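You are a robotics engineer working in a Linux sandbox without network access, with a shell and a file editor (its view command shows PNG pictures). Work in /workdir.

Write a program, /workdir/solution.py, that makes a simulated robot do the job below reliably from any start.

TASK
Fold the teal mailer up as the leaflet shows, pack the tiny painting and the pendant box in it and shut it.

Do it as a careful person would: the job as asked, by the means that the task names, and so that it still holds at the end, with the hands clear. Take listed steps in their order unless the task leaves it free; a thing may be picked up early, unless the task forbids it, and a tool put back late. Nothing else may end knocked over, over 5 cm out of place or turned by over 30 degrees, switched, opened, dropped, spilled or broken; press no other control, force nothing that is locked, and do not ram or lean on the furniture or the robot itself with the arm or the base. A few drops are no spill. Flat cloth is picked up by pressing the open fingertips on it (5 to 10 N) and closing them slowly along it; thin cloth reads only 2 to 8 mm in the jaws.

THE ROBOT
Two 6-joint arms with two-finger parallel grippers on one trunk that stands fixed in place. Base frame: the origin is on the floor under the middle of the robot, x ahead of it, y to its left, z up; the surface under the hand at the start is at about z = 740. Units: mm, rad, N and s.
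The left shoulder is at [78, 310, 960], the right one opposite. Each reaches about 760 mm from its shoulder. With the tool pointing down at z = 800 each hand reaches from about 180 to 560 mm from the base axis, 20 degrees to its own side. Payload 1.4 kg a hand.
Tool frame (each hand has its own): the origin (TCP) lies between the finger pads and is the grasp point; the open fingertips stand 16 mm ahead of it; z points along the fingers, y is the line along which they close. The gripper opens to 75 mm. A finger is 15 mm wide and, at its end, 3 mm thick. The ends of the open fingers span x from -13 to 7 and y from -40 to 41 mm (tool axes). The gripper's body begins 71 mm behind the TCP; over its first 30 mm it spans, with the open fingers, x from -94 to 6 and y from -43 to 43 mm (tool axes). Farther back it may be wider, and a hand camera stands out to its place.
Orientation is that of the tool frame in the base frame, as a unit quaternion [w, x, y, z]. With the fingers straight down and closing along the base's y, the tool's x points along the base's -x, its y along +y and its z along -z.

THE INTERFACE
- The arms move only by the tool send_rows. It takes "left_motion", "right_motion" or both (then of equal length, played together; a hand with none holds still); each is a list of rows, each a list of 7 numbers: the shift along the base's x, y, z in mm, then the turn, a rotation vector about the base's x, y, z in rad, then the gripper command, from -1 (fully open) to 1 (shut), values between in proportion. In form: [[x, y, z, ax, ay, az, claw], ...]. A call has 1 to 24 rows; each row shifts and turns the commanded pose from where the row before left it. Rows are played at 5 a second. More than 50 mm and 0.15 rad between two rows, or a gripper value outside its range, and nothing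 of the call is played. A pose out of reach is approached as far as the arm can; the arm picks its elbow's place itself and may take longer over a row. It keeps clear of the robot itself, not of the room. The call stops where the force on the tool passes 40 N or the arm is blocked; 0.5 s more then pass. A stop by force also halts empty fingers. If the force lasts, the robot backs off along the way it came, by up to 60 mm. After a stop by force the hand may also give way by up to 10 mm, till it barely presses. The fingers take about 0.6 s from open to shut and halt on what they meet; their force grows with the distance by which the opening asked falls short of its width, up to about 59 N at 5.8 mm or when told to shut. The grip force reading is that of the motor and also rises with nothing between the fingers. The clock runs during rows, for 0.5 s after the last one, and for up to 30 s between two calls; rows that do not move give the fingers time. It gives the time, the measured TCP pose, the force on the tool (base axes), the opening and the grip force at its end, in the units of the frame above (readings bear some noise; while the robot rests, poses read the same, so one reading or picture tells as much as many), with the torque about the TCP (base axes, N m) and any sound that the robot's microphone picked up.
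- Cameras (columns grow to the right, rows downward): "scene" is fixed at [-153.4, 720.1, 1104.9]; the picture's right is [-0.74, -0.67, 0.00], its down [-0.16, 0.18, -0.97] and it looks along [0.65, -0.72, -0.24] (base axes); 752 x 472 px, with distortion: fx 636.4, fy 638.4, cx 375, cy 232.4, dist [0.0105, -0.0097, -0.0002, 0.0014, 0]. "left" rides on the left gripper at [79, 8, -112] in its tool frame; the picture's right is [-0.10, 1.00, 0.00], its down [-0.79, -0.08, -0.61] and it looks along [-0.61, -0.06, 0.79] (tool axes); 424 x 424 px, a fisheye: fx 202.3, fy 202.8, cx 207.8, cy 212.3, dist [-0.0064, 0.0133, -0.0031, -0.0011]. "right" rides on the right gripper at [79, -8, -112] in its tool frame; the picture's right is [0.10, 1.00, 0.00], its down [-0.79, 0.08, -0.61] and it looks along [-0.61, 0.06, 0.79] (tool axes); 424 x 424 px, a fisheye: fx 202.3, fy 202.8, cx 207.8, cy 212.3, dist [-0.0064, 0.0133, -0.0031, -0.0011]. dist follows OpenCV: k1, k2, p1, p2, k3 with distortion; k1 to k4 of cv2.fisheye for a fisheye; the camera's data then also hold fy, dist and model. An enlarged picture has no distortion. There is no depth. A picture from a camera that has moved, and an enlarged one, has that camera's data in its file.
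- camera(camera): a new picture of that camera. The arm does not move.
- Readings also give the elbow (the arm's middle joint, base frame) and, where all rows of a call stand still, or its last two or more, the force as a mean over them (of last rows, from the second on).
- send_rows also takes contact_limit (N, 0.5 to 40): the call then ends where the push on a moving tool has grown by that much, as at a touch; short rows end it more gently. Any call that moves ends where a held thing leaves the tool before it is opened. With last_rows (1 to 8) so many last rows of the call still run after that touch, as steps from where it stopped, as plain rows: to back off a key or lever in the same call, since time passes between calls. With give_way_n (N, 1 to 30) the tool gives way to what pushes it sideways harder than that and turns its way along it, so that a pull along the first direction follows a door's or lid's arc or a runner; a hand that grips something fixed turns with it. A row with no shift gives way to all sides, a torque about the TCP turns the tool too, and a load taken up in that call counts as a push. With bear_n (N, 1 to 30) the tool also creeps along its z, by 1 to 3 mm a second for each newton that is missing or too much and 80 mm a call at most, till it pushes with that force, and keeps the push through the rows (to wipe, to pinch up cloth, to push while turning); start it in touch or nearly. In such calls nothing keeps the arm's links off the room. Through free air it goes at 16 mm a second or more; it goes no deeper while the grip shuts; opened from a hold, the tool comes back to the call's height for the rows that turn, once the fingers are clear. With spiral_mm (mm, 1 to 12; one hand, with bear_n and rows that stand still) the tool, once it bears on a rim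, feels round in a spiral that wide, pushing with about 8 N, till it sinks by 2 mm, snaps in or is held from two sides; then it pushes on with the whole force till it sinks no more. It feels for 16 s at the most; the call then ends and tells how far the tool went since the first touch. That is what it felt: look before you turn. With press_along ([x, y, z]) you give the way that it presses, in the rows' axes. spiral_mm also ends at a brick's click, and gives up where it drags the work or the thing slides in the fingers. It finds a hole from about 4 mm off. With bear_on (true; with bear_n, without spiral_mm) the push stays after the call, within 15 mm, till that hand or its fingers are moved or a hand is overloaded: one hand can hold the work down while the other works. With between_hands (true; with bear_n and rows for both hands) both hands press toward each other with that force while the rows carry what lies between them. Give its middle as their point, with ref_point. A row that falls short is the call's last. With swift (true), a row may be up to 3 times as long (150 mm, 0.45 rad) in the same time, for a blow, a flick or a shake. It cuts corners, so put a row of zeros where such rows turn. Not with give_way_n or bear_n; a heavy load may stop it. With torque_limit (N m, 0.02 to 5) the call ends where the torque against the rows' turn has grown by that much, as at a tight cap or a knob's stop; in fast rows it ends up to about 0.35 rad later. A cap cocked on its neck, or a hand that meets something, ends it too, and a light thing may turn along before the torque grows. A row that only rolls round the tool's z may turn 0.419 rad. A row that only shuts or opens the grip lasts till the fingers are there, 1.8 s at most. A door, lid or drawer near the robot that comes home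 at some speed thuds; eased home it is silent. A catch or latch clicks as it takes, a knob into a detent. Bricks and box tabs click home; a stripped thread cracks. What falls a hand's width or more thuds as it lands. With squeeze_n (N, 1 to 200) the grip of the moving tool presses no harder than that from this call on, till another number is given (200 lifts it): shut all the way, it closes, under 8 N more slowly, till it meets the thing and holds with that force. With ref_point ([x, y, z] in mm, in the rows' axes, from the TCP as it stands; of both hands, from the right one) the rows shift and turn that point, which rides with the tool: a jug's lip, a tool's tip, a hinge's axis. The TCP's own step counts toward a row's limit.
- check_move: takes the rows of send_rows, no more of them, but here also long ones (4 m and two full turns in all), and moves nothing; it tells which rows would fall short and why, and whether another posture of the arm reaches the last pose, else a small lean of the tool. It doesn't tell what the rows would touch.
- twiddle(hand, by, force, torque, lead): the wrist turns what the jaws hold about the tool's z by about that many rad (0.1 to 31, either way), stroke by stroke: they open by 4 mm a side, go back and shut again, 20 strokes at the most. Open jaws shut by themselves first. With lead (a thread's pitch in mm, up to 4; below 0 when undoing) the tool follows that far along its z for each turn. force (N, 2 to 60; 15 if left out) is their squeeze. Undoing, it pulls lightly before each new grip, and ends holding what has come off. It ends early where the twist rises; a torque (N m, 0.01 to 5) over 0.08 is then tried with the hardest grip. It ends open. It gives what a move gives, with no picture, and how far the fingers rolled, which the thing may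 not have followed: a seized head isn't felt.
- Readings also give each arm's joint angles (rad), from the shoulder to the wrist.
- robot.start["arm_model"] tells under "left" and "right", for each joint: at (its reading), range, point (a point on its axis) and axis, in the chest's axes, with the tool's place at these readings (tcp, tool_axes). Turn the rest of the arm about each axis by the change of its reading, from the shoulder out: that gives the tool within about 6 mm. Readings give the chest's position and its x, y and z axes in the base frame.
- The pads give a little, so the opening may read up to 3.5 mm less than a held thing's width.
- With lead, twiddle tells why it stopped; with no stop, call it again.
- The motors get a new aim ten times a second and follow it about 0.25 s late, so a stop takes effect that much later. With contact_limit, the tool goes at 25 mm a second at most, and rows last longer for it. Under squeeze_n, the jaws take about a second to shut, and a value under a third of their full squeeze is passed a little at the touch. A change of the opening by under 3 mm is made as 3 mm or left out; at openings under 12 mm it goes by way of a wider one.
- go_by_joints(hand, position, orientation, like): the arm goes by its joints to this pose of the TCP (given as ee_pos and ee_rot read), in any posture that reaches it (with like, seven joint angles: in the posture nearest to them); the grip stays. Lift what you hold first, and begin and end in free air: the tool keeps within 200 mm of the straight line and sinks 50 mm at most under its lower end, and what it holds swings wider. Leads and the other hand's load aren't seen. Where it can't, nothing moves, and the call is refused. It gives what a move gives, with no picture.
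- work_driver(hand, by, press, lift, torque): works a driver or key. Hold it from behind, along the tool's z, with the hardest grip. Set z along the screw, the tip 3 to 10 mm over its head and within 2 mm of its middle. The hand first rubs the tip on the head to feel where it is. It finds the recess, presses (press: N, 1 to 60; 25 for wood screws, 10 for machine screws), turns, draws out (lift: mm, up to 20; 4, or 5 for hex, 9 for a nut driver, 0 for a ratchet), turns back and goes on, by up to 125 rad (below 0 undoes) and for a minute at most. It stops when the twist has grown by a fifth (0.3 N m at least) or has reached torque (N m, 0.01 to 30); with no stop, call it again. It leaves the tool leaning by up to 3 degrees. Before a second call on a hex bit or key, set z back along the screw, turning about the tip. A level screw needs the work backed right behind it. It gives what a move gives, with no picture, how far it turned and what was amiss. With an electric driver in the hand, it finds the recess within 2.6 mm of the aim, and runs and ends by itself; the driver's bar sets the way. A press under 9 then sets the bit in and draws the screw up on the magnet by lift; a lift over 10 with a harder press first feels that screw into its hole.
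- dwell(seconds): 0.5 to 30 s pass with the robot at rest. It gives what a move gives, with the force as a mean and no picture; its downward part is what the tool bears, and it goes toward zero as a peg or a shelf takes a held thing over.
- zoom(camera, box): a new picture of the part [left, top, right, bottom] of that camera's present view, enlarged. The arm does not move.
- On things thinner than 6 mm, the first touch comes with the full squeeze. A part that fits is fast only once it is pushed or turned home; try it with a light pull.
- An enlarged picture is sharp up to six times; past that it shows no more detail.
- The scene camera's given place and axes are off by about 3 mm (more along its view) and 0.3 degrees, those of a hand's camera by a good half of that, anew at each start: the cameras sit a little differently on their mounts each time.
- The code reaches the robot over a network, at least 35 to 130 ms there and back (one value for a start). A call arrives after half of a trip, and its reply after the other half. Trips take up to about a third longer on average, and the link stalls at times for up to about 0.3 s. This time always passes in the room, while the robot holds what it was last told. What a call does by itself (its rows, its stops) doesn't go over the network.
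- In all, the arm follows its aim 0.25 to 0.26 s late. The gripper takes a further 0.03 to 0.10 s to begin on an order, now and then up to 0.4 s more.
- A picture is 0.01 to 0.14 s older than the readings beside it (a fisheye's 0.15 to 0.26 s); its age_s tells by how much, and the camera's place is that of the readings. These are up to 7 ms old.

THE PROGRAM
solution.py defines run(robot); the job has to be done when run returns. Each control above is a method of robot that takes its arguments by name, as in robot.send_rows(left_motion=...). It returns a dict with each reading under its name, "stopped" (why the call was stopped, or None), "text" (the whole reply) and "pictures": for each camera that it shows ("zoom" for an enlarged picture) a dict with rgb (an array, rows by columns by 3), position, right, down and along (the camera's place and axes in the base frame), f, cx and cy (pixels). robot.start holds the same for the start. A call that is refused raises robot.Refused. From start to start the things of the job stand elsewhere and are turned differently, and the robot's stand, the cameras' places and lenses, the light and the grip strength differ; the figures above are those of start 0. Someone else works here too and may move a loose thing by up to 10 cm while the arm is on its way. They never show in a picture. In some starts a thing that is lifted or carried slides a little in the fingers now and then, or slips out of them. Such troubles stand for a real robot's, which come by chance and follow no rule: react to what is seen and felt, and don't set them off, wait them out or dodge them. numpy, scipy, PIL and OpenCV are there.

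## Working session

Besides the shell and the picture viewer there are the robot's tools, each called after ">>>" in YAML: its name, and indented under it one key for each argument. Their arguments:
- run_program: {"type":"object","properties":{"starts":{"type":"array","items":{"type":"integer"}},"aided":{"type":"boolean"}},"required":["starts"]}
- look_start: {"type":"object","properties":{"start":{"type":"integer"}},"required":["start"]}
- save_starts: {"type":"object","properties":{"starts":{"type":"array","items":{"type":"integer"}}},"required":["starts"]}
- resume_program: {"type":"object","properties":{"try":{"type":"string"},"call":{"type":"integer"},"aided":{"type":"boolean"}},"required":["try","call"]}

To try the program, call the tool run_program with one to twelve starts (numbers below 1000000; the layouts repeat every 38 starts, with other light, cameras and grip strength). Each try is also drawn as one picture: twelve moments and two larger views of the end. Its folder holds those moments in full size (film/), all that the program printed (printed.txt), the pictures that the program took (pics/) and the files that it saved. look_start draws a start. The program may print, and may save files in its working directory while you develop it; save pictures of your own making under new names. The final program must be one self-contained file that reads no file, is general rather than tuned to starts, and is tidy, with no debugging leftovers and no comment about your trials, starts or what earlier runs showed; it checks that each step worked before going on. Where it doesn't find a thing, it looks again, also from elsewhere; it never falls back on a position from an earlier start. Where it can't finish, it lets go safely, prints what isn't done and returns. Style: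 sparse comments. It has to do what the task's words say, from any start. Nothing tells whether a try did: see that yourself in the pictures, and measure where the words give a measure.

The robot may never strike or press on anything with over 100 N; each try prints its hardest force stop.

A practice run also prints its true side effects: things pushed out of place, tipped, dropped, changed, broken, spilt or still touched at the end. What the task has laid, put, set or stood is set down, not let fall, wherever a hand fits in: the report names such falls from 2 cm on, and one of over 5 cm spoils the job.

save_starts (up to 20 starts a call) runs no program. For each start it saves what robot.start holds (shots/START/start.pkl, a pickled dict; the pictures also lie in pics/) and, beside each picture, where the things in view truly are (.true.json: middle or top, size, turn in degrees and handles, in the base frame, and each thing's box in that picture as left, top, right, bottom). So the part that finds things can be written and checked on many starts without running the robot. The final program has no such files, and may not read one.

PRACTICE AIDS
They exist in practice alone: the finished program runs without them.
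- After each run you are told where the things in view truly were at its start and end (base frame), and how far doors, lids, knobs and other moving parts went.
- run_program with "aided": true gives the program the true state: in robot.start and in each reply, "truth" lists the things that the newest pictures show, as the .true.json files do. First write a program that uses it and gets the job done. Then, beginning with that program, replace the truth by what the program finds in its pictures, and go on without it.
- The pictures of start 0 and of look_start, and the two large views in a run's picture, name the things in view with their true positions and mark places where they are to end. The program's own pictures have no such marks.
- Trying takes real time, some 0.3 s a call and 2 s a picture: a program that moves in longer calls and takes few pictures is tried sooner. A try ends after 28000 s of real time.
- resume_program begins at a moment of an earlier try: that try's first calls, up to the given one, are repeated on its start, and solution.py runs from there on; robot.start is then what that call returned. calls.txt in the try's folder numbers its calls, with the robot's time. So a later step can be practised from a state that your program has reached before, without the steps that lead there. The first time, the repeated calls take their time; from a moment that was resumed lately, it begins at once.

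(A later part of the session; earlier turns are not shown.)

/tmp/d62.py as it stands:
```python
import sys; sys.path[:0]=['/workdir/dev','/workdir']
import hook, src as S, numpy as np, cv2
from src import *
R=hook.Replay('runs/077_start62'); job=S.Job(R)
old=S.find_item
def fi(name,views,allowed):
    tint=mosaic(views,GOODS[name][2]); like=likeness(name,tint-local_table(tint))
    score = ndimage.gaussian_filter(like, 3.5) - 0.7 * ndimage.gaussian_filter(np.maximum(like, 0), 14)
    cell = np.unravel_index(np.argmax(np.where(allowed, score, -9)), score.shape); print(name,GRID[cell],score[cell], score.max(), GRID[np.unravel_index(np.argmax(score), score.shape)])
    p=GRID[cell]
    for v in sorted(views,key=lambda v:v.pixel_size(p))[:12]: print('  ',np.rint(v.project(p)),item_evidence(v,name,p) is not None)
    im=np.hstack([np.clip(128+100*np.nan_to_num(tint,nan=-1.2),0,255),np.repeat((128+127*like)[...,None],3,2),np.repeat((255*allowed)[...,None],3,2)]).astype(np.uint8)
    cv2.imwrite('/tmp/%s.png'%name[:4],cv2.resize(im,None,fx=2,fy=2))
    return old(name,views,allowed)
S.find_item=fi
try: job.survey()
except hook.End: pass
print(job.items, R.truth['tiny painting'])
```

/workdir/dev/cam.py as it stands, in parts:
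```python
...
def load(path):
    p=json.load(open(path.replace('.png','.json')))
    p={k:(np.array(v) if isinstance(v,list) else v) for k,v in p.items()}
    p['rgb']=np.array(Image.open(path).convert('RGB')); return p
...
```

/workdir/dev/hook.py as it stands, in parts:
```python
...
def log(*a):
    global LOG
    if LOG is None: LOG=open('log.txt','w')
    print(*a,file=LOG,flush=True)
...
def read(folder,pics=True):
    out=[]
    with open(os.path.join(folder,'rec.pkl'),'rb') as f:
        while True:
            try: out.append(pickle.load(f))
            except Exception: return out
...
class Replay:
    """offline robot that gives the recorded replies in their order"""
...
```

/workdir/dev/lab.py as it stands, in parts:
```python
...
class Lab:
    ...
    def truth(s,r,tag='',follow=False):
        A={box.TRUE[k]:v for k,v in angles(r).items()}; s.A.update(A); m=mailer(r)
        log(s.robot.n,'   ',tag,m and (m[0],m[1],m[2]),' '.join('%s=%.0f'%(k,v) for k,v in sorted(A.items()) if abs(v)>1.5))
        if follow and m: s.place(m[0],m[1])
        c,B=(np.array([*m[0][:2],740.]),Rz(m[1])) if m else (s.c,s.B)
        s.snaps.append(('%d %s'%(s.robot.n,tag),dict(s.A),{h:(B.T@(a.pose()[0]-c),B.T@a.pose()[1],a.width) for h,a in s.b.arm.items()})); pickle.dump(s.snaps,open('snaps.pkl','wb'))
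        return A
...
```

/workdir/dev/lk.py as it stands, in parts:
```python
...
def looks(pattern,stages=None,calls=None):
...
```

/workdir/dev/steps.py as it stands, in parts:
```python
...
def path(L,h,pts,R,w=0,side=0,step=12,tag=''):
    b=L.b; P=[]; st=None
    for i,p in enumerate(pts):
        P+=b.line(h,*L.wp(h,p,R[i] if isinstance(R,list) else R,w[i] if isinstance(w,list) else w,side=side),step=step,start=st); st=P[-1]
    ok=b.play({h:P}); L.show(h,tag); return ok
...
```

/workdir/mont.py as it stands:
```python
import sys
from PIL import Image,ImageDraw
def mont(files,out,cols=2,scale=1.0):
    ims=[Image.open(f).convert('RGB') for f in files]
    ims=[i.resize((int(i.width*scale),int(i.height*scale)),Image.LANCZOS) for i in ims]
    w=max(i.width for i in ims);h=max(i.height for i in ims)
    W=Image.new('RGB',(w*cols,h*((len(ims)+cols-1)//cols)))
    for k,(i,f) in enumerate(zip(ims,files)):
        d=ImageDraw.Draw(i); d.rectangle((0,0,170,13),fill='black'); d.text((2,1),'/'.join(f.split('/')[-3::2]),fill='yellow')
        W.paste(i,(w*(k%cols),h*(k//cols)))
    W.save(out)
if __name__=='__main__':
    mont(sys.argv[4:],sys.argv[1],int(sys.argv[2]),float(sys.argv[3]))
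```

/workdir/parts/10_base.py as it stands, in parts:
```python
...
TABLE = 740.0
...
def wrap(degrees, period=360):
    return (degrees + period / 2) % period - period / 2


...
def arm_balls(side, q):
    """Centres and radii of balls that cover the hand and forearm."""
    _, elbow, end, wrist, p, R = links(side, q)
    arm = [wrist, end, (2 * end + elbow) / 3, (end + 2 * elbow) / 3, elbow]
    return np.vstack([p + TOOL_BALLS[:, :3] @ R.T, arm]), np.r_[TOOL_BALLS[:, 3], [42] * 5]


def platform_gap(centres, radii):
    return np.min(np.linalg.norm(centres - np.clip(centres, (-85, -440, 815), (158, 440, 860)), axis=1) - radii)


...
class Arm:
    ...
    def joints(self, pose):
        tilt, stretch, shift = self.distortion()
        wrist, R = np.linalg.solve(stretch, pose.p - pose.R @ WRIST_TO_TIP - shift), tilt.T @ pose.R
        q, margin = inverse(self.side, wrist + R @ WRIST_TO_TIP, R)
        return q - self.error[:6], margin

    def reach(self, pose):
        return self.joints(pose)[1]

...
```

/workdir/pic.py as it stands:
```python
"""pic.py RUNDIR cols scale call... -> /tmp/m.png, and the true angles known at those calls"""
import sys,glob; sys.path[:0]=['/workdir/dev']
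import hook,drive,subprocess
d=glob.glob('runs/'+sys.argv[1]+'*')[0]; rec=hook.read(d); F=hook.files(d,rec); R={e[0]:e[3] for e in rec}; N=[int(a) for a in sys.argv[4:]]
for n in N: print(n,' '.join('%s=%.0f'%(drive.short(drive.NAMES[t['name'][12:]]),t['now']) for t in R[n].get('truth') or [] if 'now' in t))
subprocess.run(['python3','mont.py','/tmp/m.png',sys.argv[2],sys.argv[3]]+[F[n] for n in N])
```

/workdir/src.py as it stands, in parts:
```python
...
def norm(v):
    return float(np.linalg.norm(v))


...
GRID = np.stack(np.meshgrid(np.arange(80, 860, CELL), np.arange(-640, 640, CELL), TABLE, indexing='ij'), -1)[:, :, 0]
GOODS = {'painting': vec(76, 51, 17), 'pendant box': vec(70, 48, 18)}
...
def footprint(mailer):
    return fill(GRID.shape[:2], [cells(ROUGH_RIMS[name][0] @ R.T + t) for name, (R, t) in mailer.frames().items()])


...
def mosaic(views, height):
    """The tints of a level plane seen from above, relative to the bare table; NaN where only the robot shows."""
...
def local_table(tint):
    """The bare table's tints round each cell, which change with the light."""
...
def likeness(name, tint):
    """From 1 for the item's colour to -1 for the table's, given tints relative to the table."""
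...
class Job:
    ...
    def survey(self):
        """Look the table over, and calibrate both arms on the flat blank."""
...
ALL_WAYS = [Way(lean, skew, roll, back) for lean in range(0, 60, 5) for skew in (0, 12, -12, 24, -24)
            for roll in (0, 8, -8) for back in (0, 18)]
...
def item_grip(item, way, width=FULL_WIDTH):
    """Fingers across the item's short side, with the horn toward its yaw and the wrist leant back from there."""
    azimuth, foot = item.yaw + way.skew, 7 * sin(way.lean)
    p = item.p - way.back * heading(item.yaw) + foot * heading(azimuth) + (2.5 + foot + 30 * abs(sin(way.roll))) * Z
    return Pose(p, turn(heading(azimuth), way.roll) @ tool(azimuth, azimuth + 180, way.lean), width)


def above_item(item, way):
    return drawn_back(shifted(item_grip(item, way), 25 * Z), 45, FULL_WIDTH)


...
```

```bash
cd /workdir && cat lg.sh; sed -n '/== stand_walls_up/,$p' runs/082_start102/log.txt | cut -c1-175 | head -60
```

```text
#!/bin/bash
# lg.sh RUN [from-stage] [to-stage]
for d in runs/$1*; do echo "#### $d"; grep -v "  item \|peek gripped" $d/log.txt | awk -v a="== ${2:-}" -v b="== ${3:-zzz}" 'index($0,b){exit} index($0,a){p=1} p' | sed 's/  */ /g; s/\[ /[/g' | cut -c1-${W:-150}; done
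321 == stand_walls_up t=486
329   peek pulled d[-3 -3 -1] t1 front=89 back=83 be+=91 | R[86 29 38] e[2 6 5] w3 L[ 35 -55  33] e[ 2  1 -1] w2
337   look [410, -1, -89] t0 back=81 fe+=90 | err 2.6 3.0 0.3 back-2
346   peek wiped d[-3 -3 -0] t0 back=91 be+=89 | R[88 11 16] e[  6  -8 -16] w3 L[ 35 -55  32] e[ 2  0 -1] w2
350   look [410, -1, -89] t0  | err 2.6 1.8 -0.1 lid+3 back-2
353   peek clasped d[-3 -2 0] t0  | R[86 10 14] e[-2 -2 -3] w3 L[ 36 -55  32] e[ 2  0 -1] w2
360   look [410, -1, -89] t0  | err 0.7 2.6 0.2 
364   peek lid back d[4 -1 -3] t0 lid=-24 fe+=88 | R[86 12 14] e[-2 -1 -3] w3 L[ 57  85 129] e[-3 -7 -4] w0
371   look [415, 1, -92] t0 lid=-3 | err 2.2 1.4 0.5 
372 == close_first_side t=555
377   peek lifted d[-6 -5 1] t7  | R[95 10 29] e[ 3 -1 -6] w3 L[238 -17  15] e[-2 -2  1] w0
380   peek side 20 d[-6 -3 2] t1 o-=13 t-=7 i-=6 | R[88  9 15] e[ 0 -2 -2] w3 L[186 -15  27] e[ 1  0 -5] w0
385   look [408, -3, -88] t0 be-=89 fe+=92 fe-=89 be+=91 o-=82 | err 3.1 0.1 0.3 
387   peek rolled d[-3 -2 -0] t0 w-=-3 o-=90 t-=35 i-=61 | R[84 10 15] e[ 0 -1 -2] w3 L[ 74 -10  54] e[-3  0  2] w66
391   peek floor d[-3 -2 -0] t0 o-=88 t-=28 i-=117 | R[84 10 15] e[ 0 -1 -2] w3 L[70 -7  9] e[-6  3  2] w42
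394   peek pinched d[-3 -3 -0] t0 o-=90 t-=57 i-=123 | R[85 11 15] e[ 1 -1 -2] w3 L[82 -5  7] e[-3  5  1] w9
401   peek seated d[-2 -0 -1] t0  | R[83 10 15] e[-1 -1 -2] w3 L[ 85 -10  17] e[-1  2  4] w9
406   peek pinched d[-2 -2 -0] t0  | R[84 11 15] e[ 0  0 -2] w3 L[83 -8  6] e[-2  2  0] w9
413   peek seated d[-1 -0 -1] t0 t-=59 i-=121 | R[83 11 15] e[-1 -1 -2] w3 L[ 85 -11  10] e[ 0  0 -3] w10
418   peek pinched d[-1 -3 -0] t0  | R[84 12 15] e[ 0  0 -2] w3 L[84 -9  7] e[-1  1  1] w9
425   peek seated d[-1 1 -1] t0  | R[83 12 15] e[-1  0 -2] w3 L[ 85 -14   6] e[ 0 -3 -6] w10
433   look [408, -2, -87] t0 w-=-2 front=88 fe-=85 o-=52 t-=33 i-=72 | err 3.6 -0.3 -0.2 
441   look [408, -2, -87] t0 front=82 back=79 be-=85 fe+=86 fe-=81 | err 2.9 0.4 -0.6 lid-3 back+2
441    trouble it did not come out right
455   look [408, -2, -87] t0 be+=84 | err 4.3 1.5 -0.7 
456 == fold_second_ears t=663
465   look [411, -2, -88] t0 front=88 back=76 fe-=84 o-=45 | err 3.5 3.3 -0.5 front-4
466 == stand_walls_up t=675
474   peek pulled d[-4 -3 1] t1 back=86 be+=91 | R[86 29 37] e[2 4 3] w3 L[ 30 -58  34] e[-3  0  0] w3
482   look [410, -2, -88] t0 back=78 fe+=91 | err 2.2 5.4 -0.4 back-5
491   peek wiped d[-2 -5 -1] t0 back=88 | R[90 11 17] e[  7 -11 -16] w3 L[ 29 -56  34] e[-1  0  0] w3
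495   look [410, -2, -89] t0  | err 3.6 4.2 -0.1 front-4
502   peek wiped d[-4 -4 0] t0  | R[88 11 15] e[  5  -9 -10] w3 L[ 30 -57  34] e[-1  0  0] w3
506   look [410, -2, -89] t0  | err 2.0 4.2 0.3 
509   peek clasped d[-2 -4 -0] t0 back=91 be-=87 | R[88 11 13] e[ 0 -1 -2] w3 L[ 30 -55  34] e[-1  0  0] w3
516   look [410, -2, -89] t0  | err 1.9 3.0 0.2 front+4
520   peek lid back d[2 -0 -2] t0 lid=-26 fe+=88 be+=88 | R[86 12 14] e[-1  0 -1] w3 L[ 57  89 130] e[-3 -3 -3] w0
527   look [414, 1, -91] t0 lid=-5 | err 4.2 2.0 -0.6 front-14
528 == close_first_side t=752
533 TEXT stopped in row 5 (left hand): the held thing left the tool; the commanded pose is now the measured one
536   peek floor d[-6 -3 2] t0 be-=89 fe-=89 o-=88 t-=43 i-=109 | R[87 10 14] e[-1  0 -1] w3 L[ 72 -11   7] e[-4 -1  0] w41
539   peek pinched d[-5 -4 1] t0 o-=90 t-=58 i-=122 | R[87 10 14] e[-1  0 -1] w3 L[82 -7  7] e[-3  3  1] w9
546   peek seated d[-6 -3 2] t0 t-=60 i-=120 | R[86  9 14] e[-2  0 -1] w3 L[ 84 -10  12] e[-3  1  0] w10
551   peek pinched d[-5 -4 1] t0 t-=58 i-=122 | R[87  9 14] e[-1 -1 -2] w3 L[82 -9  6] e[-3  1  0] w8
558   peek seated d[-6 -3 1] t0 t-=60 i-=120 | R[87 10 14] e[-1  0 -1] w3 L[ 84 -11  15] e[-2 -1 -1] w9
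563   peek pinched d[-5 -4 1] t0 t-=58 i-=122 | R[88  9 14] e[-1  0 -1] w3 L[83 -7  7] e[-2  3  1] w8
570   peek seated d[-5 -3 1] t0 t-=60 i-=120 | R[86  9 14] e[-2 -1 -1] w3 L[ 84 -11  21] e[-2 -1  9] w9
579   look [410, 3, -90] t0 be-=87 fe-=83 o-=52 t-=34 i-=72 | err 3.7 -0.4 0.3 
588   look [410, 4, -90] t0 front=82 back=79 be-=85 fe+=86 fe-=81 | err 3.3 -0.2 0.2 back+2
588    trouble it did not come out right
602   look [410, 4, -90] t0 be+=84 | err 3.7 1.7 0.2 
603 == fold_second_ears t=851
612   look [410, 4, -91] t0 front=88 back=76 fe-=84 o-=44 | err 4.0 2.5 -0.1 front-4
613 == stand_walls_up t=864
621   peek pulled d[-4 -2 0] t0 back=87 be+=91 | R[85 27 36] e[1 2 3] w3 L[ 31 -58  33] e[-2 -2 -1] w3
629   look [410, 4, -91] t0 back=78 fe+=90 | err 3.8 3.5 -0.2 
638   peek wiped d[-4 -4 0] t0 back=88 | R[88 11 18] e[ 2 -4 -7] w3 L[ 30 -57  33] e[-1 -1 -1] w3
642   look [410, 4, -91] t0  | err 4.3 3.5 -0.2 back-2
651   peek wiped d[-4 -3 0] t0 back=92 be-=88 | R[89  8 13] e[ 2 -6 -7] w3 L[ 31 -58  33] e[-1 -1 -1] w3
655   look [410, 4, -91] t0  | err 2.2 3.1 0.1 front+4 back-2
```

```bash
cd /workdir && cat sm.py | head -30; python3 sm.py 075,077,082 'close_first_side:rolled' front,back,o-,t-,i-,o+,t+,i+,d,other | cut -c1-150
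```

```text
"""sm.py RUNPREFIX 'tag|tag' keys : for each run, one line with the running true values at the matching peeks/looks (tag may be stage:tag)"""
import sys,glob,re
tags=sys.argv[2]; keys=sys.argv[3].split(',')
for d in sorted(sum((glob.glob('runs/%s*'%p) for p in sys.argv[1].split(',')),[])):
    st={}; out=[]; stage=''
    for l in open(d+'/log.txt'):
        if ' == ' in l: stage=l.split()[2]; continue
        if l.startswith(('TROUBLE','CRASH','GAVE')):
            if re.search(tags,stage+':trouble'): out.append('!'+l[8:30].strip())
            continue
        m=re.match(r'(\d+)\s+(peek|look) (.*)',l)
        if not m: continue
        body=m[3].split('|')[0]
        for k,v in re.findall(r'([a-z]+[+-]?)=(-?\d+)',body): st[k]=v
        t=re.search(r' t(\d+)',body); st['tilt']=t[1] if t else '?'
        dd=re.search(r'd?\[([^\]]*)\]',body); st['d']=dd[1].replace(', ',' ') if dd else '?'
        h=re.findall(r'[LR]\[[^\]]*\] e\[[^\]]*\] w\d+',re.sub(r'\[ +','[',re.sub(' +',' ',l))); st['main'],st['other']=(h+['',''])[:2]
        e=re.search(r'\| err (.*)',l); st['err']=e[1].strip() if e else ''
        tag='look' if m[2]=='look' else re.split(r' d\[| [LR]\[',body)[0]
        if re.search(tags,stage+':'+tag): out.append('%s(%s)'%(m[1],'/'.join(st.get(k,'0') for k in keys)))
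    print(d[5:].replace('start',''),' '.join(out))
075_50 
075_51 295(87/90/0/0/0/89/78/12/-5 -0 -1/R[71 -12 55] e[-6 -2 3] w66)
075_52 288(88/89/83/82/12/0/0/0/-1 -1 1/L[71 -12 55] e[-5 -2 3] w66)
075_53 322(88/92/90/67/22/0/0/0/-0 -1 0/L[70 -10 56] e[-7 0 4] w66)
075_54 317(87/89/88/80/12/0/0/0/-2 -4 1/L[71 -12 56] e[-6 -2 3] w66)
075_55 
077_56 372(88/91/0/0/0/87/79/12/-3 1 -1/R[72 -9 56] e[-5 1 4] w66)
077_57 352(88/90/89/79/12/0/0/0/0 0 -0/L[71 -12 55] e[-6 -2 3] w66)
077_58 335(87/90/2/0/0/89/81/12/-2 -1 -1/R[72 -13 52] e[-4 -3 0] w66)
077_59 424(88/90/0/0/0/84/85/12/-3 2 -1/R[71 -9 54] e[-5 1 2] w66)
077_60 364(88/87/88/81/12/0/0/0/-1 -1 -1/L[72 -12 53] e[-5 -2 0] w66)
077_61 346(88/89/0/0/0/87/81/12/-1 -1 0/R[72 -11 55] e[-5 -1 2] w66)
077_62 
077_63 417(87/91/87/78/13/2/0/0/-2 -1 1/L[70 -9 57] e[-6 1 5] w66)
077_64 
077_65 396(88/86/0/0/0/88/78/13/-0 1 0/R[71 -11 55] e[-5 -1 3] w66)
082_100 
082_102 387(89/91/90/35/61/0/0/0/-3 -2 -0/L[74 -10 54] e[-3 0 2] w66)
082_67 323(88/88/0/0/0/86/81/12/-1 -2 -1/R[70 -11 55] e[-7 -1 3] w66)
082_68 348(87/90/86/81/12/2/0/0/-3 -2 1/L[72 -11 54] e[-5 -1 2] w66)
082_69 359(88/89/0/0/0/85/86/12/-1 -0 -1/R[73 -12 52] e[-3 -2 0] w66)
082_70 349(88/89/0/0/0/85/86/12/-4 0 -1/R[72 -10 54] e[-5 0 2] w66)
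082_71 355(87/87/88/81/12/2/0/0/-1 1 -0/L[71 -12 54] e[-6 -2 2] w66)
082_72 383(88/92/0/0/0/85/82/12/-3 3 -1/R[71 -11 56] e[-6 -1 4] w66)
082_73 348(87/90/84/82/12/0/0/0/-1 -1 1/L[70 -10 55] e[-7 0 3] w66)
082_74 
082_75 367(88/89/87/79/12/0/0/0/-1 -1 1/L[70 -10 56] e[-6 0 4] w66)
082_95 440(87/92/87/80/12/2/0/0/-1 -1 1/L[70 -10 55] e[-7 0 3] w66)
```

```bash
cd /workdir && python3 pic.py 082_start102 3 0.9 380 387 391 394 401 536
```

```text
380 i-=6 be+=89 fe+=89 o+=1 t-=7 t+=1 o-=13 i+=0 back=92 front=88 w+=0 fe-=81
387 t-=35 i-=61 be+=92 fe+=92 fe-=90 o-=90 o+=1 be-=90 t+=1 w-=-3 front=88 back=92
391 fe-=89 o-=88 i-=117 be+=92 fe+=92 o+=1 be-=89 t-=28 t+=1 front=88 back=92 i+=0
394 o-=90 fe-=90 i-=123 be+=92 fe+=92 o+=1 be-=90 t-=57 t+=1 front=88 back=92 i+=0
401 fe-=90 o-=90 i-=123 be+=91 fe+=91 t-=56 o+=1 be-=90 t+=1 front=88 back=92 i+=0
536 o-=88 fe-=89 i-=109 be+=89 fe+=89 o+=0 be-=89 t-=43 t+=1 front=87 i+=0 back=91
```

View /tmp/m.png

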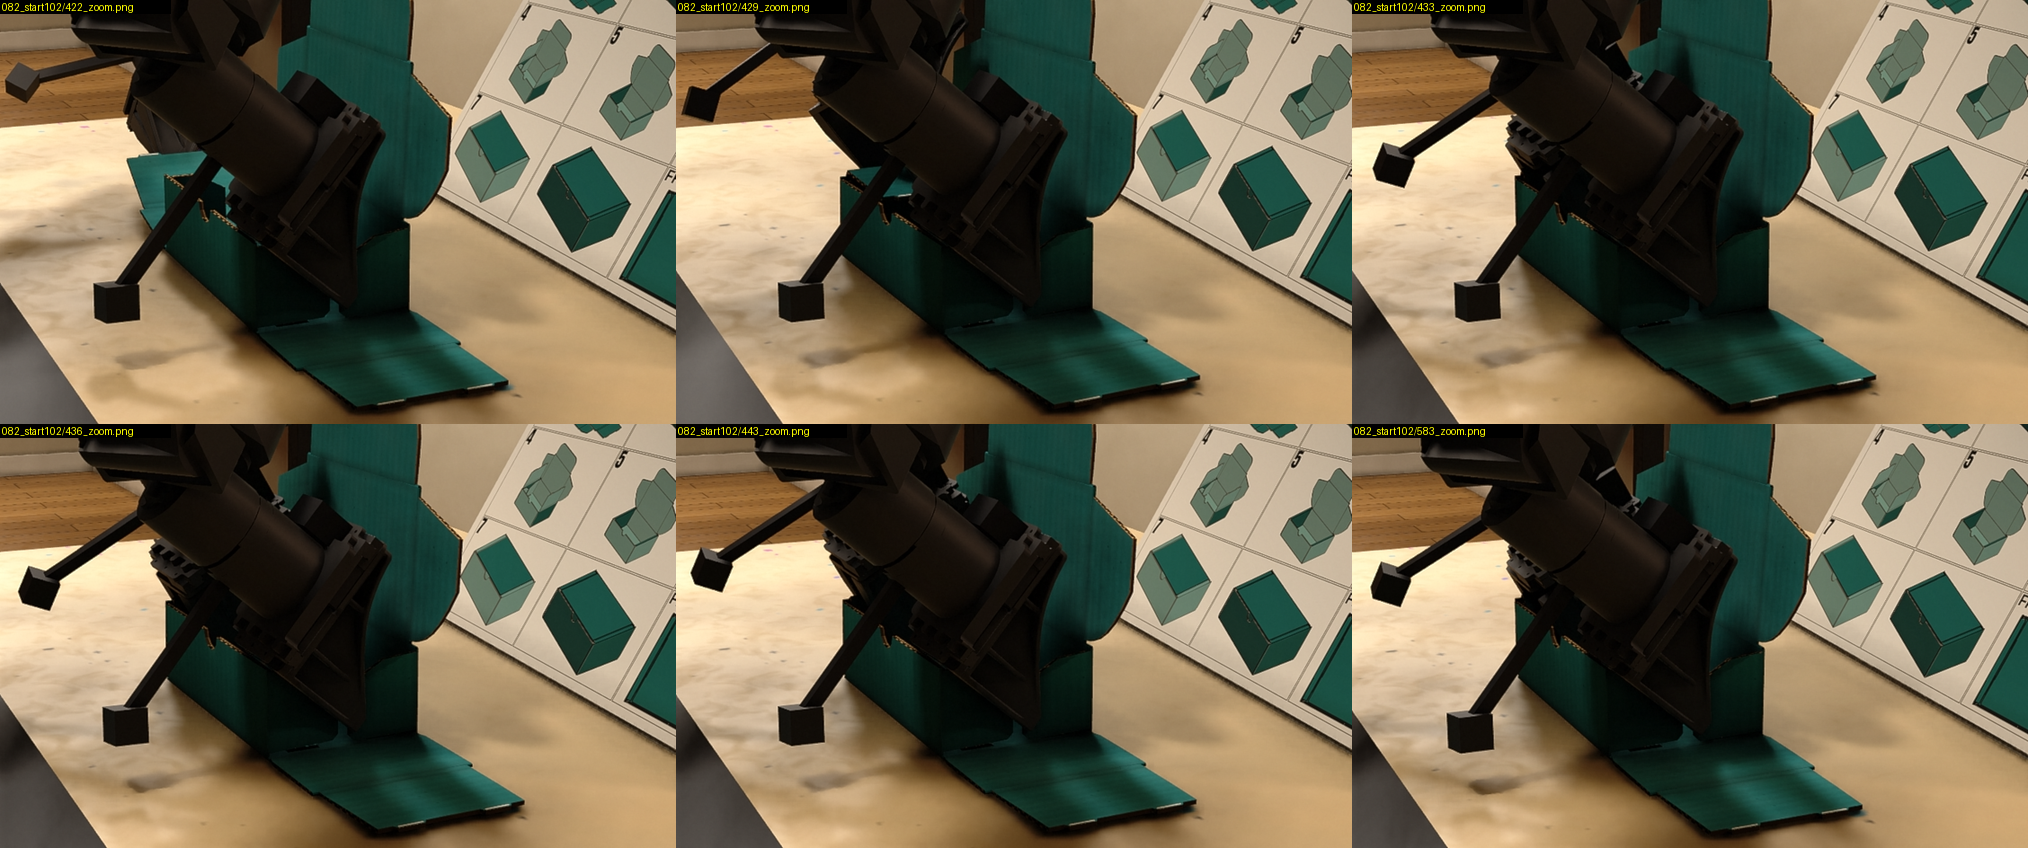

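```bash
cd /workdir && cat > bk.py <<'EOF'
import sys,glob,pickle,re; sys.path[:0]=['/workdir/dev']
import hook
for d in sorted(sum((glob.glob('runs/%s*'%p) for p in sys.argv[1].split(',')),[])):
    L={l['n']:l for l in pickle.load(open(d+'/looks.pkl','rb'))} if glob.glob(d+'/looks.pkl') else {}
    T={}; cur={}
    for e in hook.read(d):
        for t in e[3].get('truth') or []:
            if 'now' in t: cur[t['name'][12:]]=t['now']
        T[e[0]]=dict(cur)
    out=[]; stage=''
    for l in open(d+'/log.txt'):
        if ' == ' in l: stage=l.split()[2]; continue
        m=re.match(r'(\d+)\s+(peek|look) (\w*)',l)
        if not m: continue
        n=int(m[1]); t=T[n]
        if stage=='stand_walls_up':
            if m[2]=='look' and n in L: out.append('%.1f/%.1f'%(L[n]['est']['back'],t['back wall']))
            elif m[3]=='clasped': out.append('| C%.1f'%t['back wall'])
        if stage.startswith('close') and m[3]=='rolled':
            out.append('R%.1f f%.1f t%.0f'%(t['back wall'],t['front wall'],min([v for k,v in t.items() if 'top' in k and v>20] or [0])))
    if out: print(d[5:].replace('start',''),' '.join(out))
EOF
python3 bk.py 075,077,082 | cut -c1-190
```

```text
075_51 82.7/83.3 89.1/90.3 | C90.8 90.3/91.0 91.4/91.1 R90.7 f87.8 t78 R90.4 f87.8 t80
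075_52 81.0/81.2 86.8/87.5 88.3/89.0 | C89.0 88.2/89.0 89.2/88.8 R88.5 f87.5 t82 R88.8 f87.9 t81
075_53 80.9/81.4 90.3/91.6 | C91.7 90.6/91.7 91.3/91.5 R91.5 f88.1 t67 R91.2 f88.1 t79
075_54 80.3/81.4 85.7/87.2 88.3/89.6 | C89.9 89.3/89.9 90.3/89.8 R89.7 f88.4 t80 R90.0 f88.6 t81
075_55 82.6/81.9
077_56 81.6/82.5 90.9/91.2 | C92.5 91.7/92.5 92.0/92.5 R91.1 f87.2 t79 R90.9 f87.9 t81
077_57 80.9/81.4 89.1/90.4 | C91.1 90.7/91.2 92.0/91.2 R90.0 f88.1 t79 R90.3 f87.9 t80
077_58 81.1/81.5 86.1/87.8 87.4/89.5 | C89.5 88.6/89.5 90.0/89.4 R89.5 f87.9 t81 R89.7 f88.0 t80
077_59 80.5/81.8 83.9/85.9 85.8/87.0 85.8/87.0 85.9/87.0 85.9/87.0 | C89.9 89.2/89.9 89.6/89.7 R89.2 f88.0 t85 R89.5 f88.0 t80
077_60 81.4/81.0 87.4/87.3 | C87.3 88.0/87.4 87.2/87.3 R87.2 f88.1 t81 R87.7 f88.2 t78
077_61 81.9/82.0 87.8/88.6 | C88.7 88.0/88.7 89.9/88.7 R88.4 f88.2 t81 R88.6 f88.2 t78
077_63 81.1/81.6 86.7/88.1 89.7/91.0 | C91.1 91.1/91.2 91.5/91.2 R90.8 f87.9 t78 R91.1 f87.9 t81
077_65 80.7/82.0 84.7/85.7 86.8/87.6 87.1/87.8 | C85.9 85.0/85.8 86.1/85.7 R85.7 f87.9 t78 R87.8 f87.8 t82
082_102 78.5/80.7 88.7/90.9 | C92.1 91.4/92.2 92.0/92.2 R91.8 f88.1 t35 73.4/78.2 86.8/88.1 87.3/88.7 | C91.1 90.0/91.3 90.7/90.7 78.5/78.1 85.7/87.7 90.5/92.5 | C92.4 91.6/92.4 90.1/91.3 79
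082_67 81.1/81.3 87.7/87.9 | C88.0 87.5/88.1 88.9/88.0 R88.0 f89.1 t81 R88.3 f89.1 t79
082_68 80.5/81.2 85.0/86.4 88.8/90.1 | C90.1 89.6/90.2 90.3/90.0 R89.3 f87.4 t81 R89.6 f87.9 t80
082_69 81.3/82.2 86.0/87.4 88.0/88.9 | C89.1 88.5/89.1 89.1/89.0 R88.5 f88.1 t86 R88.6 f88.1 t80
082_70 81.9/82.4 86.3/87.0 88.4/88.7 | C88.7 89.4/88.7 89.2/88.5 R88.6 f88.4 t86 R88.8 f88.5 t82
082_71 81.6/82.6 84.7/86.2 86.9/88.6 87.7/88.8 | C86.8 86.3/86.8 88.8/86.7 R86.6 f87.3 t81 R87.8 f87.8 t81
082_72 80.5/81.1 84.3/85.5 86.9/88.4 85.6/86.9 85.5/86.8 85.5/86.7 | C91.5 90.2/91.5 90.7/91.1 R91.1 f87.6 t82 R91.1 f87.9 t82
082_73 81.8/82.3 86.1/87.1 89.0/90.0 | C90.1 90.0/90.1 91.0/90.0 R89.9 f87.6 t82 R90.1 f88.2 t82
082_75 81.9/82.1 88.2/89.1 | C89.4 89.0/89.4 90.7/89.4 R89.3 f88.3 t79 R89.4 f88.3 t79
082_95 80.9/82.8 90.6/91.9 | C92.5 92.0/92.6 92.0/92.5 R90.8 f87.5 t80 R90.9 f87.9 t80
```

```bash
cd /workdir && cat > /tmp/g.py <<'EOF'
import sys,glob,pickle; sys.path[:0]=['/workdir/dev','/workdir']
import src as S, numpy as np, drive, hook
from src import *
np.set_printoptions(precision=2,suppress=True,linewidth=200)
for d,name in(('082_start74','pendant box'),('082_start100','painting')):
    job=pickle.load(open(sorted(glob.glob('runs/%s/state_*.pkl'%d))[0],'rb'))[0]
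    it=job.items[name]; print(it)
    for arm in job.body.arms:
        rows=[]
        for half in(0,180):
            i=it._replace(yaw=wrap(it.yaw+half))
            for way in ALL_WAYS+[w._replace(lean=-w.lean) for w in ALL_WAYS]:
                g=item_grip(i,way); q,r=arm.joints(g); c,ra=arm_balls(arm.side,q+arm.error[:6])
                rows.append((min(r/0.08,(platform_gap(c,ra))/15,arm.reach(above_item(i,way))/0.03,(c[1:,2]-ra[1:]-TABLE).min()/3),round(i.yaw),tuple(way),round(r,2),round(platform_gap(c,ra)),round(arm.reach(above_item(i,way)),2),q))
        rows.sort(key=lambda r:-r[0])
        for r in rows[:3]: print(arm.name,r)
EOF
python3 /tmp/g.py; sed -n 136,250p parts/10_base.py
```

```text
Item(name='pendant box', p=array([ 740., -670.,  740.]), yaw=np.float64(1.5))
left (np.float64(-136.68952767269107), -178, (-55, -24, 8, 0), np.float64(-4.44), 41, np.float64(-4.1), array([ 1.05,  1.67,  0.23,  0.31,  2.  , -2.65]))
left (np.float64(-139.37847066033106), -178, (-55, -24, 8, 18), np.float64(-4.52), 43, np.float64(-4.18), array([ 1.03,  1.67,  0.23,  0.31,  1.99, -2.66]))
left (np.float64(-139.49360015140624), -178, (-50, -24, 8, 0), np.float64(-4.5), 47, np.float64(-4.18), array([ 1.04,  1.65,  0.23,  0.41,  1.96, -2.62]))
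right (np.float64(-5.001301753548091), 2, (55, -24, -8, 18), np.float64(-0.4), 131, np.float64(-0.03), array([-0.51,  1.62,  0.24,  0.31,  1.54, -0.19]))
right (np.float64(-5.30132491370756), 2, (55, -12, -8, 18), np.float64(-0.42), 126, np.float64(-0.07), array([-0.55,  1.62,  0.24,  0.33,  1.34, -0.33]))
right (np.float64(-5.377745545019309), 2, (55, -24, 0, 18), np.float64(-0.43), 127, np.float64(-0.07), array([-0.54,  1.63,  0.24,  0.32,  1.44, -0.09]))
Item(name='painting', p=array([225.  , 291.25, 740.  ]), yaw=np.float64(-31.5))
left (np.float64(2.326019776545801), -32, (-20, -12, -8, 0), np.float64(0.74), 36, np.float64(0.58), array([ 0.23,  0.55,  2.31,  0.65,  1.58, -0.55]))
left (np.float64(2.325051977808357), -32, (-20, -24, -8, 0), np.float64(0.7), 37, np.float64(0.6), array([ 0.31,  0.53,  2.35,  0.63,  1.63, -0.67]))
left (np.float64(2.2646434905892345), -32, (-15, -24, -8, 0), np.float64(0.63), 34, np.float64(0.65), array([ 0.27,  0.46,  2.41,  0.57,  1.59, -0.71]))
right (np.float64(2.2931770602596315), 148, (50, -24, 0, 18), np.float64(0.26), 34, np.float64(0.35), array([ 1.12,  1.25,  0.87,  0.52,  0.85, -0.81]))
right (np.float64(2.1645377163891264), 148, (50, -12, -8, 18), np.float64(0.21), 32, np.float64(0.25), array([ 1.11,  1.27,  0.8 ,  0.64,  0.79, -1.1 ]))
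right (np.float64(1.8572467822707848), 148, (45, -24, 0, 18), np.float64(0.15), 29, np.float64(0.22), array([ 1.14,  1.3 ,  0.72,  0.68,  0.92, -0.83]))

def forward(side, q):
    return links(side, q)[-2:]


def inverse(side, p, R):
    """Joint angles for a pose and their least margin to a limit, negative if out of reach."""
    wrist = p - R @ WRIST_TO_TIP - arm_base(side)
    swing = np.arctan2(wrist[1], wrist[0])
    M = matrix(-swing * Z) @ R @ DOWN
    roll, pitch = -np.arcsin(np.clip(M[1, 2], -1, 1)), np.arctan2(M[0, 2], M[2, 2])
    N = (matrix(pitch * Y) @ matrix(roll * X)).T @ M
    out = np.hypot(wrist[0], wrist[1]) - 20 + 74 * np.sin(pitch)
    up = wrist[2] + 74 * np.cos(pitch)
    span = np.hypot(out, up)
    bend = np.arccos(np.clip((span ** 2 - UPPER_ARM ** 2 - FOREARM ** 2) / (2 * UPPER_ARM * FOREARM), -1, 1))
    q2 = np.arctan2(out, up) - np.arctan2(FOREARM * np.sin(bend), UPPER_ARM + FOREARM * np.cos(bend))
    q3 = bend + np.arctan2(60, 245)
    q = vec(-side * swing, q2, q3, pitch + np.pi - q2 - q3, np.pi / 2 + side * roll,
            side * np.arctan2(N[1, 0], N[0, 0]))
    return q, min(np.min(q - JOINT_RANGE[:, 0]), np.min(JOINT_RANGE[:, 1] - q), (UPPER_ARM + FOREARM - span) / 100)


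def torques(side, q, force):
    """The joint torques that carry the arm, and those that push the fingertips with a force."""
    def work(q):
        _, elbow, end, wrist, p, R = links(side, q)
        return vec((3.8 * elbow + 27.3 * end + 3.1 * wrist + 667 * R[:, 2])[2], force @ p)

    return (np.array([work(q + d) for d in 1e-5 * np.eye(6)]) - work(q)).T / 1e-5


def arm_balls(side, q):
    """Centres and radii of balls that cover the hand and forearm."""
    _, elbow, end, wrist, p, R = links(side, q)
    arm = [wrist, end, (2 * end + elbow) / 3, (end + 2 * elbow) / 3, elbow]
    return np.vstack([p + TOOL_BALLS[:, :3] @ R.T, arm]), np.r_[TOOL_BALLS[:, 3], [42] * 5]


def platform_gap(centres, radii):
    return np.min(np.linalg.norm(centres - np.clip(centres, (-85, -440, 815), (158, 440, 860)), axis=1) - radii)


def clearance(side, q):
    """The gap between the arm and the table or the robot's own platform."""
    centres, radii = arm_balls(side, q)
    return min(np.min(centres[:, 2] - TABLE - radii), platform_gap(centres, radii))


def read_joints(reading, name):
    return np.delete(np.array(reading[name + '_joint angles'], float), 2)


def read_pose(reading, name):
    w, *axis = reading[name + '_ee_rot']
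    R = matrix(2 * np.arctan2(norm(axis), w) * unit(vec(*axis)))
    return np.array(reading[name + '_ee_pos']) + TIP_AHEAD * R[:, 2], R


def blend(a, b, t):
    R = matrix(t * rotvec(b.R @ a.R.T)) @ a.R
    return Pose(a.p + t * (b.p - a.p), R, a.width + t * (b.width - a.width), a.force + t * (b.force - a.force))


class Arm:
    """Turns true hand poses into commands that allow for the arm's errors, friction and softness."""

    def __init__(self, name, reading):
        self.name, self.side = name, 1 if name == 'left' else -1
        self.error = USUAL_ERROR
        self.read(reading)
        self.width = self.opening
        self.rest()
        self.sent, self.adrift = read_pose(reading, name), False

    def read(self, reading):
        self.q = read_joints(reading, self.name)
        self.opening = reading[self.name + '_gripper_width']

    def rest(self):
        self.aim, self.command, self.way, self.force = self.q, self.q, np.zeros(6), NONE

    def distortion(self):
        """The hand's tilt, and the matrix and shift that take the wrist to where it truly is."""
        mirror = vec(1, self.side, 1)
        gradient = self.error[12:21].reshape(3, 3) / 200
        shift = mirror * (self.error[9:12] - gradient @ vec(300, 200, 1000))
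        return matrix(self.error[6:9] * mirror * self.side), np.eye(3) + gradient * np.outer(mirror, mirror), shift

    def place(self, q):
        tilt, stretch, shift = self.distortion()
        *_, wrist, _, R = links(self.side, q + self.error[:6])
        return stretch @ wrist + shift + tilt @ R @ WRIST_TO_TIP, tilt @ R

    def joints(self, pose):
        tilt, stretch, shift = self.distortion()
        wrist, R = np.linalg.solve(stretch, pose.p - pose.R @ WRIST_TO_TIP - shift), tilt.T @ pose.R
        q, margin = inverse(self.side, wrist + R @ WRIST_TO_TIP, R)
        return q - self.error[:6], margin

    def reach(self, pose):
        return self.joints(pose)[1]

    def link_angles(self):
        return self.q - BACKLASH * self.way

    def pose(self):
        return Pose(*self.place(self.link_angles()), self.opening)

    def goal(self):
        return Pose(*self.place(self.aim), self.width, self.force)

    def steer(self, pose):
        """Take a pose as the next aim and give the joint command that leads there."""
        aim = self.joints(pose)[0]
```

```bash
cd /workdir && sed -i "s#runs/077_start62#runs/082_start74#; s#for v in sorted.*##; s#R.truth\['tiny painting'\]#R.truth['pendant box']#" /tmp/d62.py && sed -i "s#; print(name,GRID\[cell\]#; print(score[tuple(np.rint(cells(vec(361,-290,0))[::-1]).astype(int))],name,GRID[cell]#" /tmp/d62.py && python3 /tmp/d62.py; python3 mont.py /tmp/m.png 1 0.8 /tmp/pend.png runs/082_start74/pics/000_scene.png
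```

```text
-0.06294628225628027 painting [436. 280. 740.] 0.42903981069188635 0.42903981069188635 [436. 280. 740.]
0.6503629735252519 pendant box [ 704. -640.  740.] 0.6726465151324035 0.6736558747138515 [780. 284. 740.]
{'painting': Item(name='painting', p=array([444.6, 298.8, 740. ]), yaw=np.float64(-31.5)), 'pendant box': Item(name='pendant box', p=array([ 740., -670.,  740.]), yaw=np.float64(1.5))} {'name': 'pendant box', 'centre': [361.0, -290.0, 749.0], 'size': [70.0, 48.0, 18.0], 'yaw': 80.0, 'tilt': 0, 'foot_top_z': [740.0, 758.0], 'n': 49}
```

View /tmp/m.png

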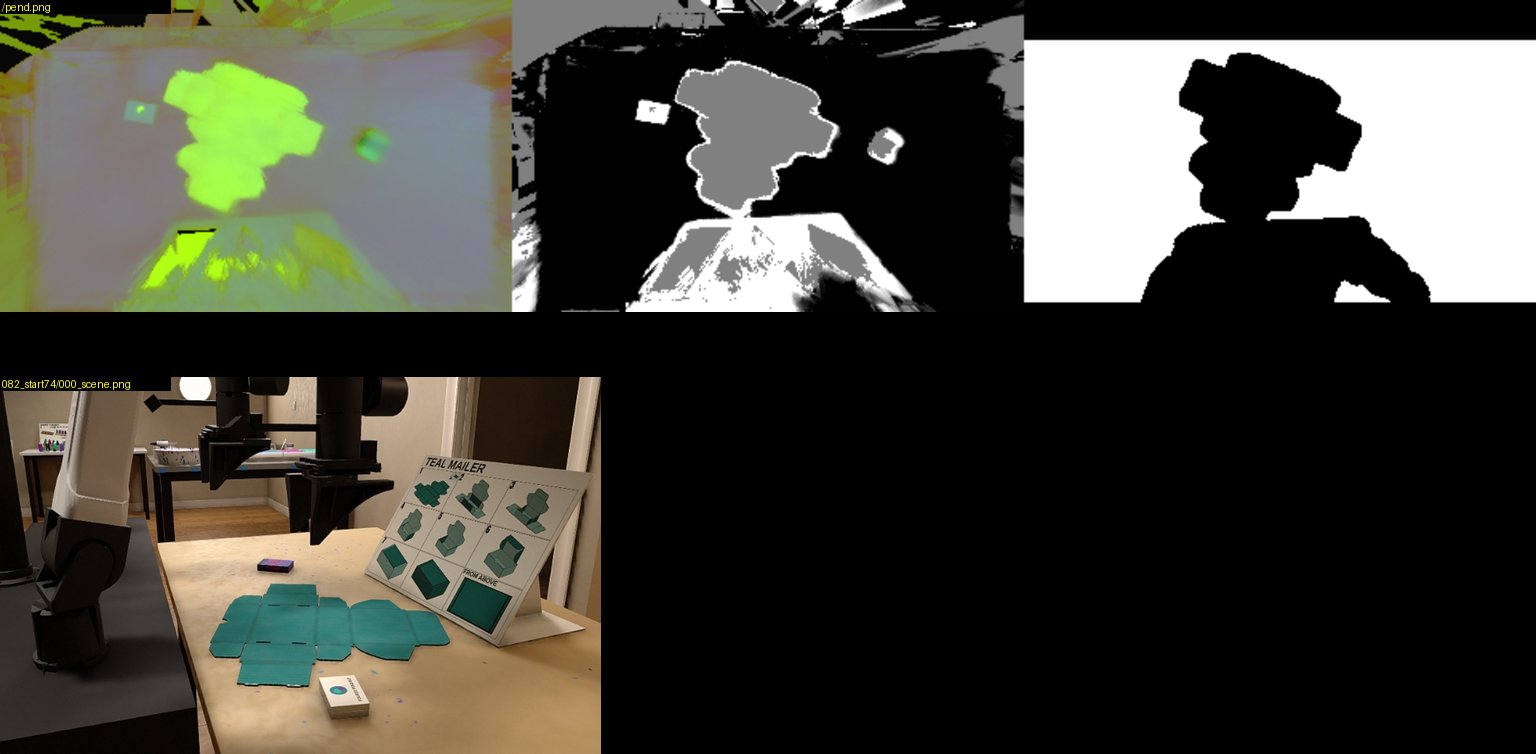

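```bash
cd /workdir && cat > /tmp/cache_mos.py <<'EOF'
import sys,glob,pickle,os; sys.path[:0]=['/workdir/dev','/workdir']
os.environ['OMP_NUM_THREADS']='1'
import hook, src as S, numpy as np, cv2
from src import *
from multiprocessing import Pool
def one(d):
    out='/tmp/mos/'+d[5:]+'.pkl'
    if os.path.exists(out): return
    try:
        R=hook.Replay(d); job=S.Job(R); D={}
        def fi(name,views,allowed):
            tint=mosaic(views,GOODS[name][2]); D[name]=likeness(name,tint-local_table(tint)),allowed,np.isnan(tint[...,0]),R.truth[{'painting':'tiny painting'}.get(name,name)]['centre'],footprint(job.mailer)
        S.find_item=fi
        try: job.survey()
        except hook.End: pass
        if D: pickle.dump(D,open(out,'wb'))
    except Exception as e: print(d,repr(e)[:80])
os.makedirs('/tmp/mos',exist_ok=True)
D=[d for p in('071','072','075','077','082') for d in sorted(glob.glob('runs/%s_*'%p))]
with Pool(2) as p: p.map(one,D,1)
EOF
time python3 /tmp/cache_mos.py; ls /tmp/mos | wc -l
cat > /tmp/ev.py <<'EOF'
import sys,glob,pickle; sys.path[:0]=['/workdir/dev','/workdir']
from src import *
G=ndimage.gaussian_filter
def v0(like,al,nan,fp): return G(like,3.5)-0.7*G(np.maximum(like,0),14)
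def v1(like,al,nan,fp): return G(like,3.5)-1.5*G(np.maximum(like,0),14)
def v2(like,al,nan,fp): return G(like,3.5)-G(np.clip(like+1,0,1)*al*~nan,14,mode='constant',cval=1)
def v3(like,al,nan,fp): return G(like,3.5)-G(np.maximum(like,0),14)-0.7*G(np.clip(like+1,0,1)*al*~nan,14,mode='constant',cval=1)
reach=(np.abs(GRID[...,1])<590)&(GRID[...,0]<780)
for v in v0,v1,v2,v3:
  for name in GOODS:
    o=[]
    for f in sorted(glob.glob('/tmp/mos/*')):
        like,al,nan,c,fp=pickle.load(open(f,'rb'))[name]; s=np.where(al&reach,v(like,al,nan,fp),-9); near=np.linalg.norm(GRID[...,:2]-c[:2],axis=-1)<45
        i=np.unravel_index(np.argmax(np.where(near,-9,s)),s.shape); o.append((s[near].max()-s[i],s[near].max(),s[i],f[-14:-4].replace('start',''),GRID[i][:2].astype(int).tolist()))
    o.sort(); print(v.__name__,name,'min true %.2f max false %.2f'%(min(x[1] for x in o),max(x[2] for x in o)),['%.2f %.2f %s %s'%x[1:] for x in o[:3]])
EOF
python3 /tmp/ev.py
```

```text
runs/075_start52 Trouble('the flat mailer was not found')
runs/075_start54 Trouble('the flat mailer was not found')
runs/075_start51 Trouble('the flat mailer was not found')
runs/075_start53 Trouble('the flat mailer was not found')
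22
v0 painting min true 0.43 max false 0.34 ['0.68 0.34 82_73 [536, 248]', '0.74 0.33 82_95 [616, 180]', '0.77 0.34 77_65 [556, 364]']
v0 pendant box min true 0.65 max false 0.74 ['0.76 0.74 82_95 [512, -384]', '0.74 0.71 82_68 [636, 140]', '0.76 0.72 77_57 [508, -384]']
v1 painting min true 0.38 max false 0.24 ['0.57 0.24 82_73 [536, 248]', '0.38 -0.00 82_74 [180, -588]', '0.61 0.22 82_95 [616, 180]']
v1 pendant box min true 0.50 max false 0.50 ['0.50 0.50 82_95 [508, -384]', '0.51 0.49 77_57 [508, -384]', '0.52 0.49 77_61 [624, -328]']
v2 painting min true 0.22 max false 0.19 ['0.50 0.19 82_73 [536, 248]', '0.56 0.19 82_95 [616, 180]', '0.58 0.18 77_65 [556, 364]']
v2 pendant box min true 0.59 max false 0.75 ['0.63 0.74 82_95 [748, 76]', '0.63 0.72 77_57 [748, 68]', '0.64 0.72 77_58 [636, 36]']
v3 painting min true 0.23 max false 0.13 ['0.44 0.13 82_73 [536, 248]', '0.49 0.12 82_95 [616, 180]', '0.23 -0.15 82_74 [180, -556]']
v3 pendant box min true 0.41 max false 0.47 ['0.41 0.41 82_95 [508, -384]', '0.42 0.40 77_57 [508, -384]', '0.46 0.43 77_61 [624, -328]']
real	4m13.560s
user	7m54.734s
sys	0m18.592s
```

```bash
cd /workdir && sed -i 's/<45$/<75/; s/axis=-1)<45/axis=-1)<75/' /tmp/ev.py && python3 /tmp/ev.py && python3 - <<'EOF'
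import pickle,numpy as np,cv2
ims=[]
for n in('082_start68','082_start95','077_start58','077_start61','082_start73','077_start65'):
    like,al,nan,c,fp=pickle.load(open('/tmp/mos/%s.pkl'%n,'rb'))['pendant box']
    im=np.repeat((128+127*like)[...,None],3,2); im[~al,0]*=0.3; im[~al,2]=np.maximum(im[~al,2],90); ims.append(cv2.resize(im.astype(np.uint8),None,fx=2,fy=2))
cv2.imwrite('/tmp/m.png',np.vstack([np.hstack(ims[:3]),np.hstack(ims[3:])]))
EOF
```

```text
v0 painting min true 0.43 max false 0.00 ['0.43 -0.00 82_74 [180, -588]', '0.58 0.00 2_102 [188, 568]', '0.61 -0.01 82_70 [548, -228]']
v0 pendant box min true 0.65 max false 0.71 ['0.74 0.71 82_68 [636, 140]', '0.77 0.64 77_60 [704, 144]', '0.79 0.65 82_69 [724, 292]']
v1 painting min true 0.38 max false 0.00 ['0.38 -0.00 82_74 [180, -588]', '0.52 0.00 2_102 [188, 568]', '0.54 -0.01 82_70 [548, -228]']
v1 pendant box min true 0.50 max false 0.49 ['0.56 0.49 82_68 [636, 144]', '0.52 0.38 77_60 [704, 144]', '0.53 0.35 82_75 [644, 152]']
v2 painting min true 0.22 max false -0.16 ['0.22 -0.21 82_74 [180, -552]', '0.43 -0.18 82_70 [696, 136]', '0.41 -0.22 2_102 [616, 76]']
v2 pendant box min true 0.59 max false 0.75 ['0.63 0.74 82_95 [748, 76]', '0.63 0.72 77_57 [748, 68]', '0.64 0.72 77_58 [636, 36]']
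v3 painting min true 0.23 max false -0.13 ['0.23 -0.15 82_74 [180, -556]', '0.41 -0.15 82_70 [696, 136]', '0.44 -0.13 82_73 [732, -144]']
v3 pendant box min true 0.41 max false 0.47 ['0.51 0.47 82_69 [724, 292]', '0.43 0.37 77_60 [700, 148]', '0.47 0.36 77_65 [720, -40]']
```

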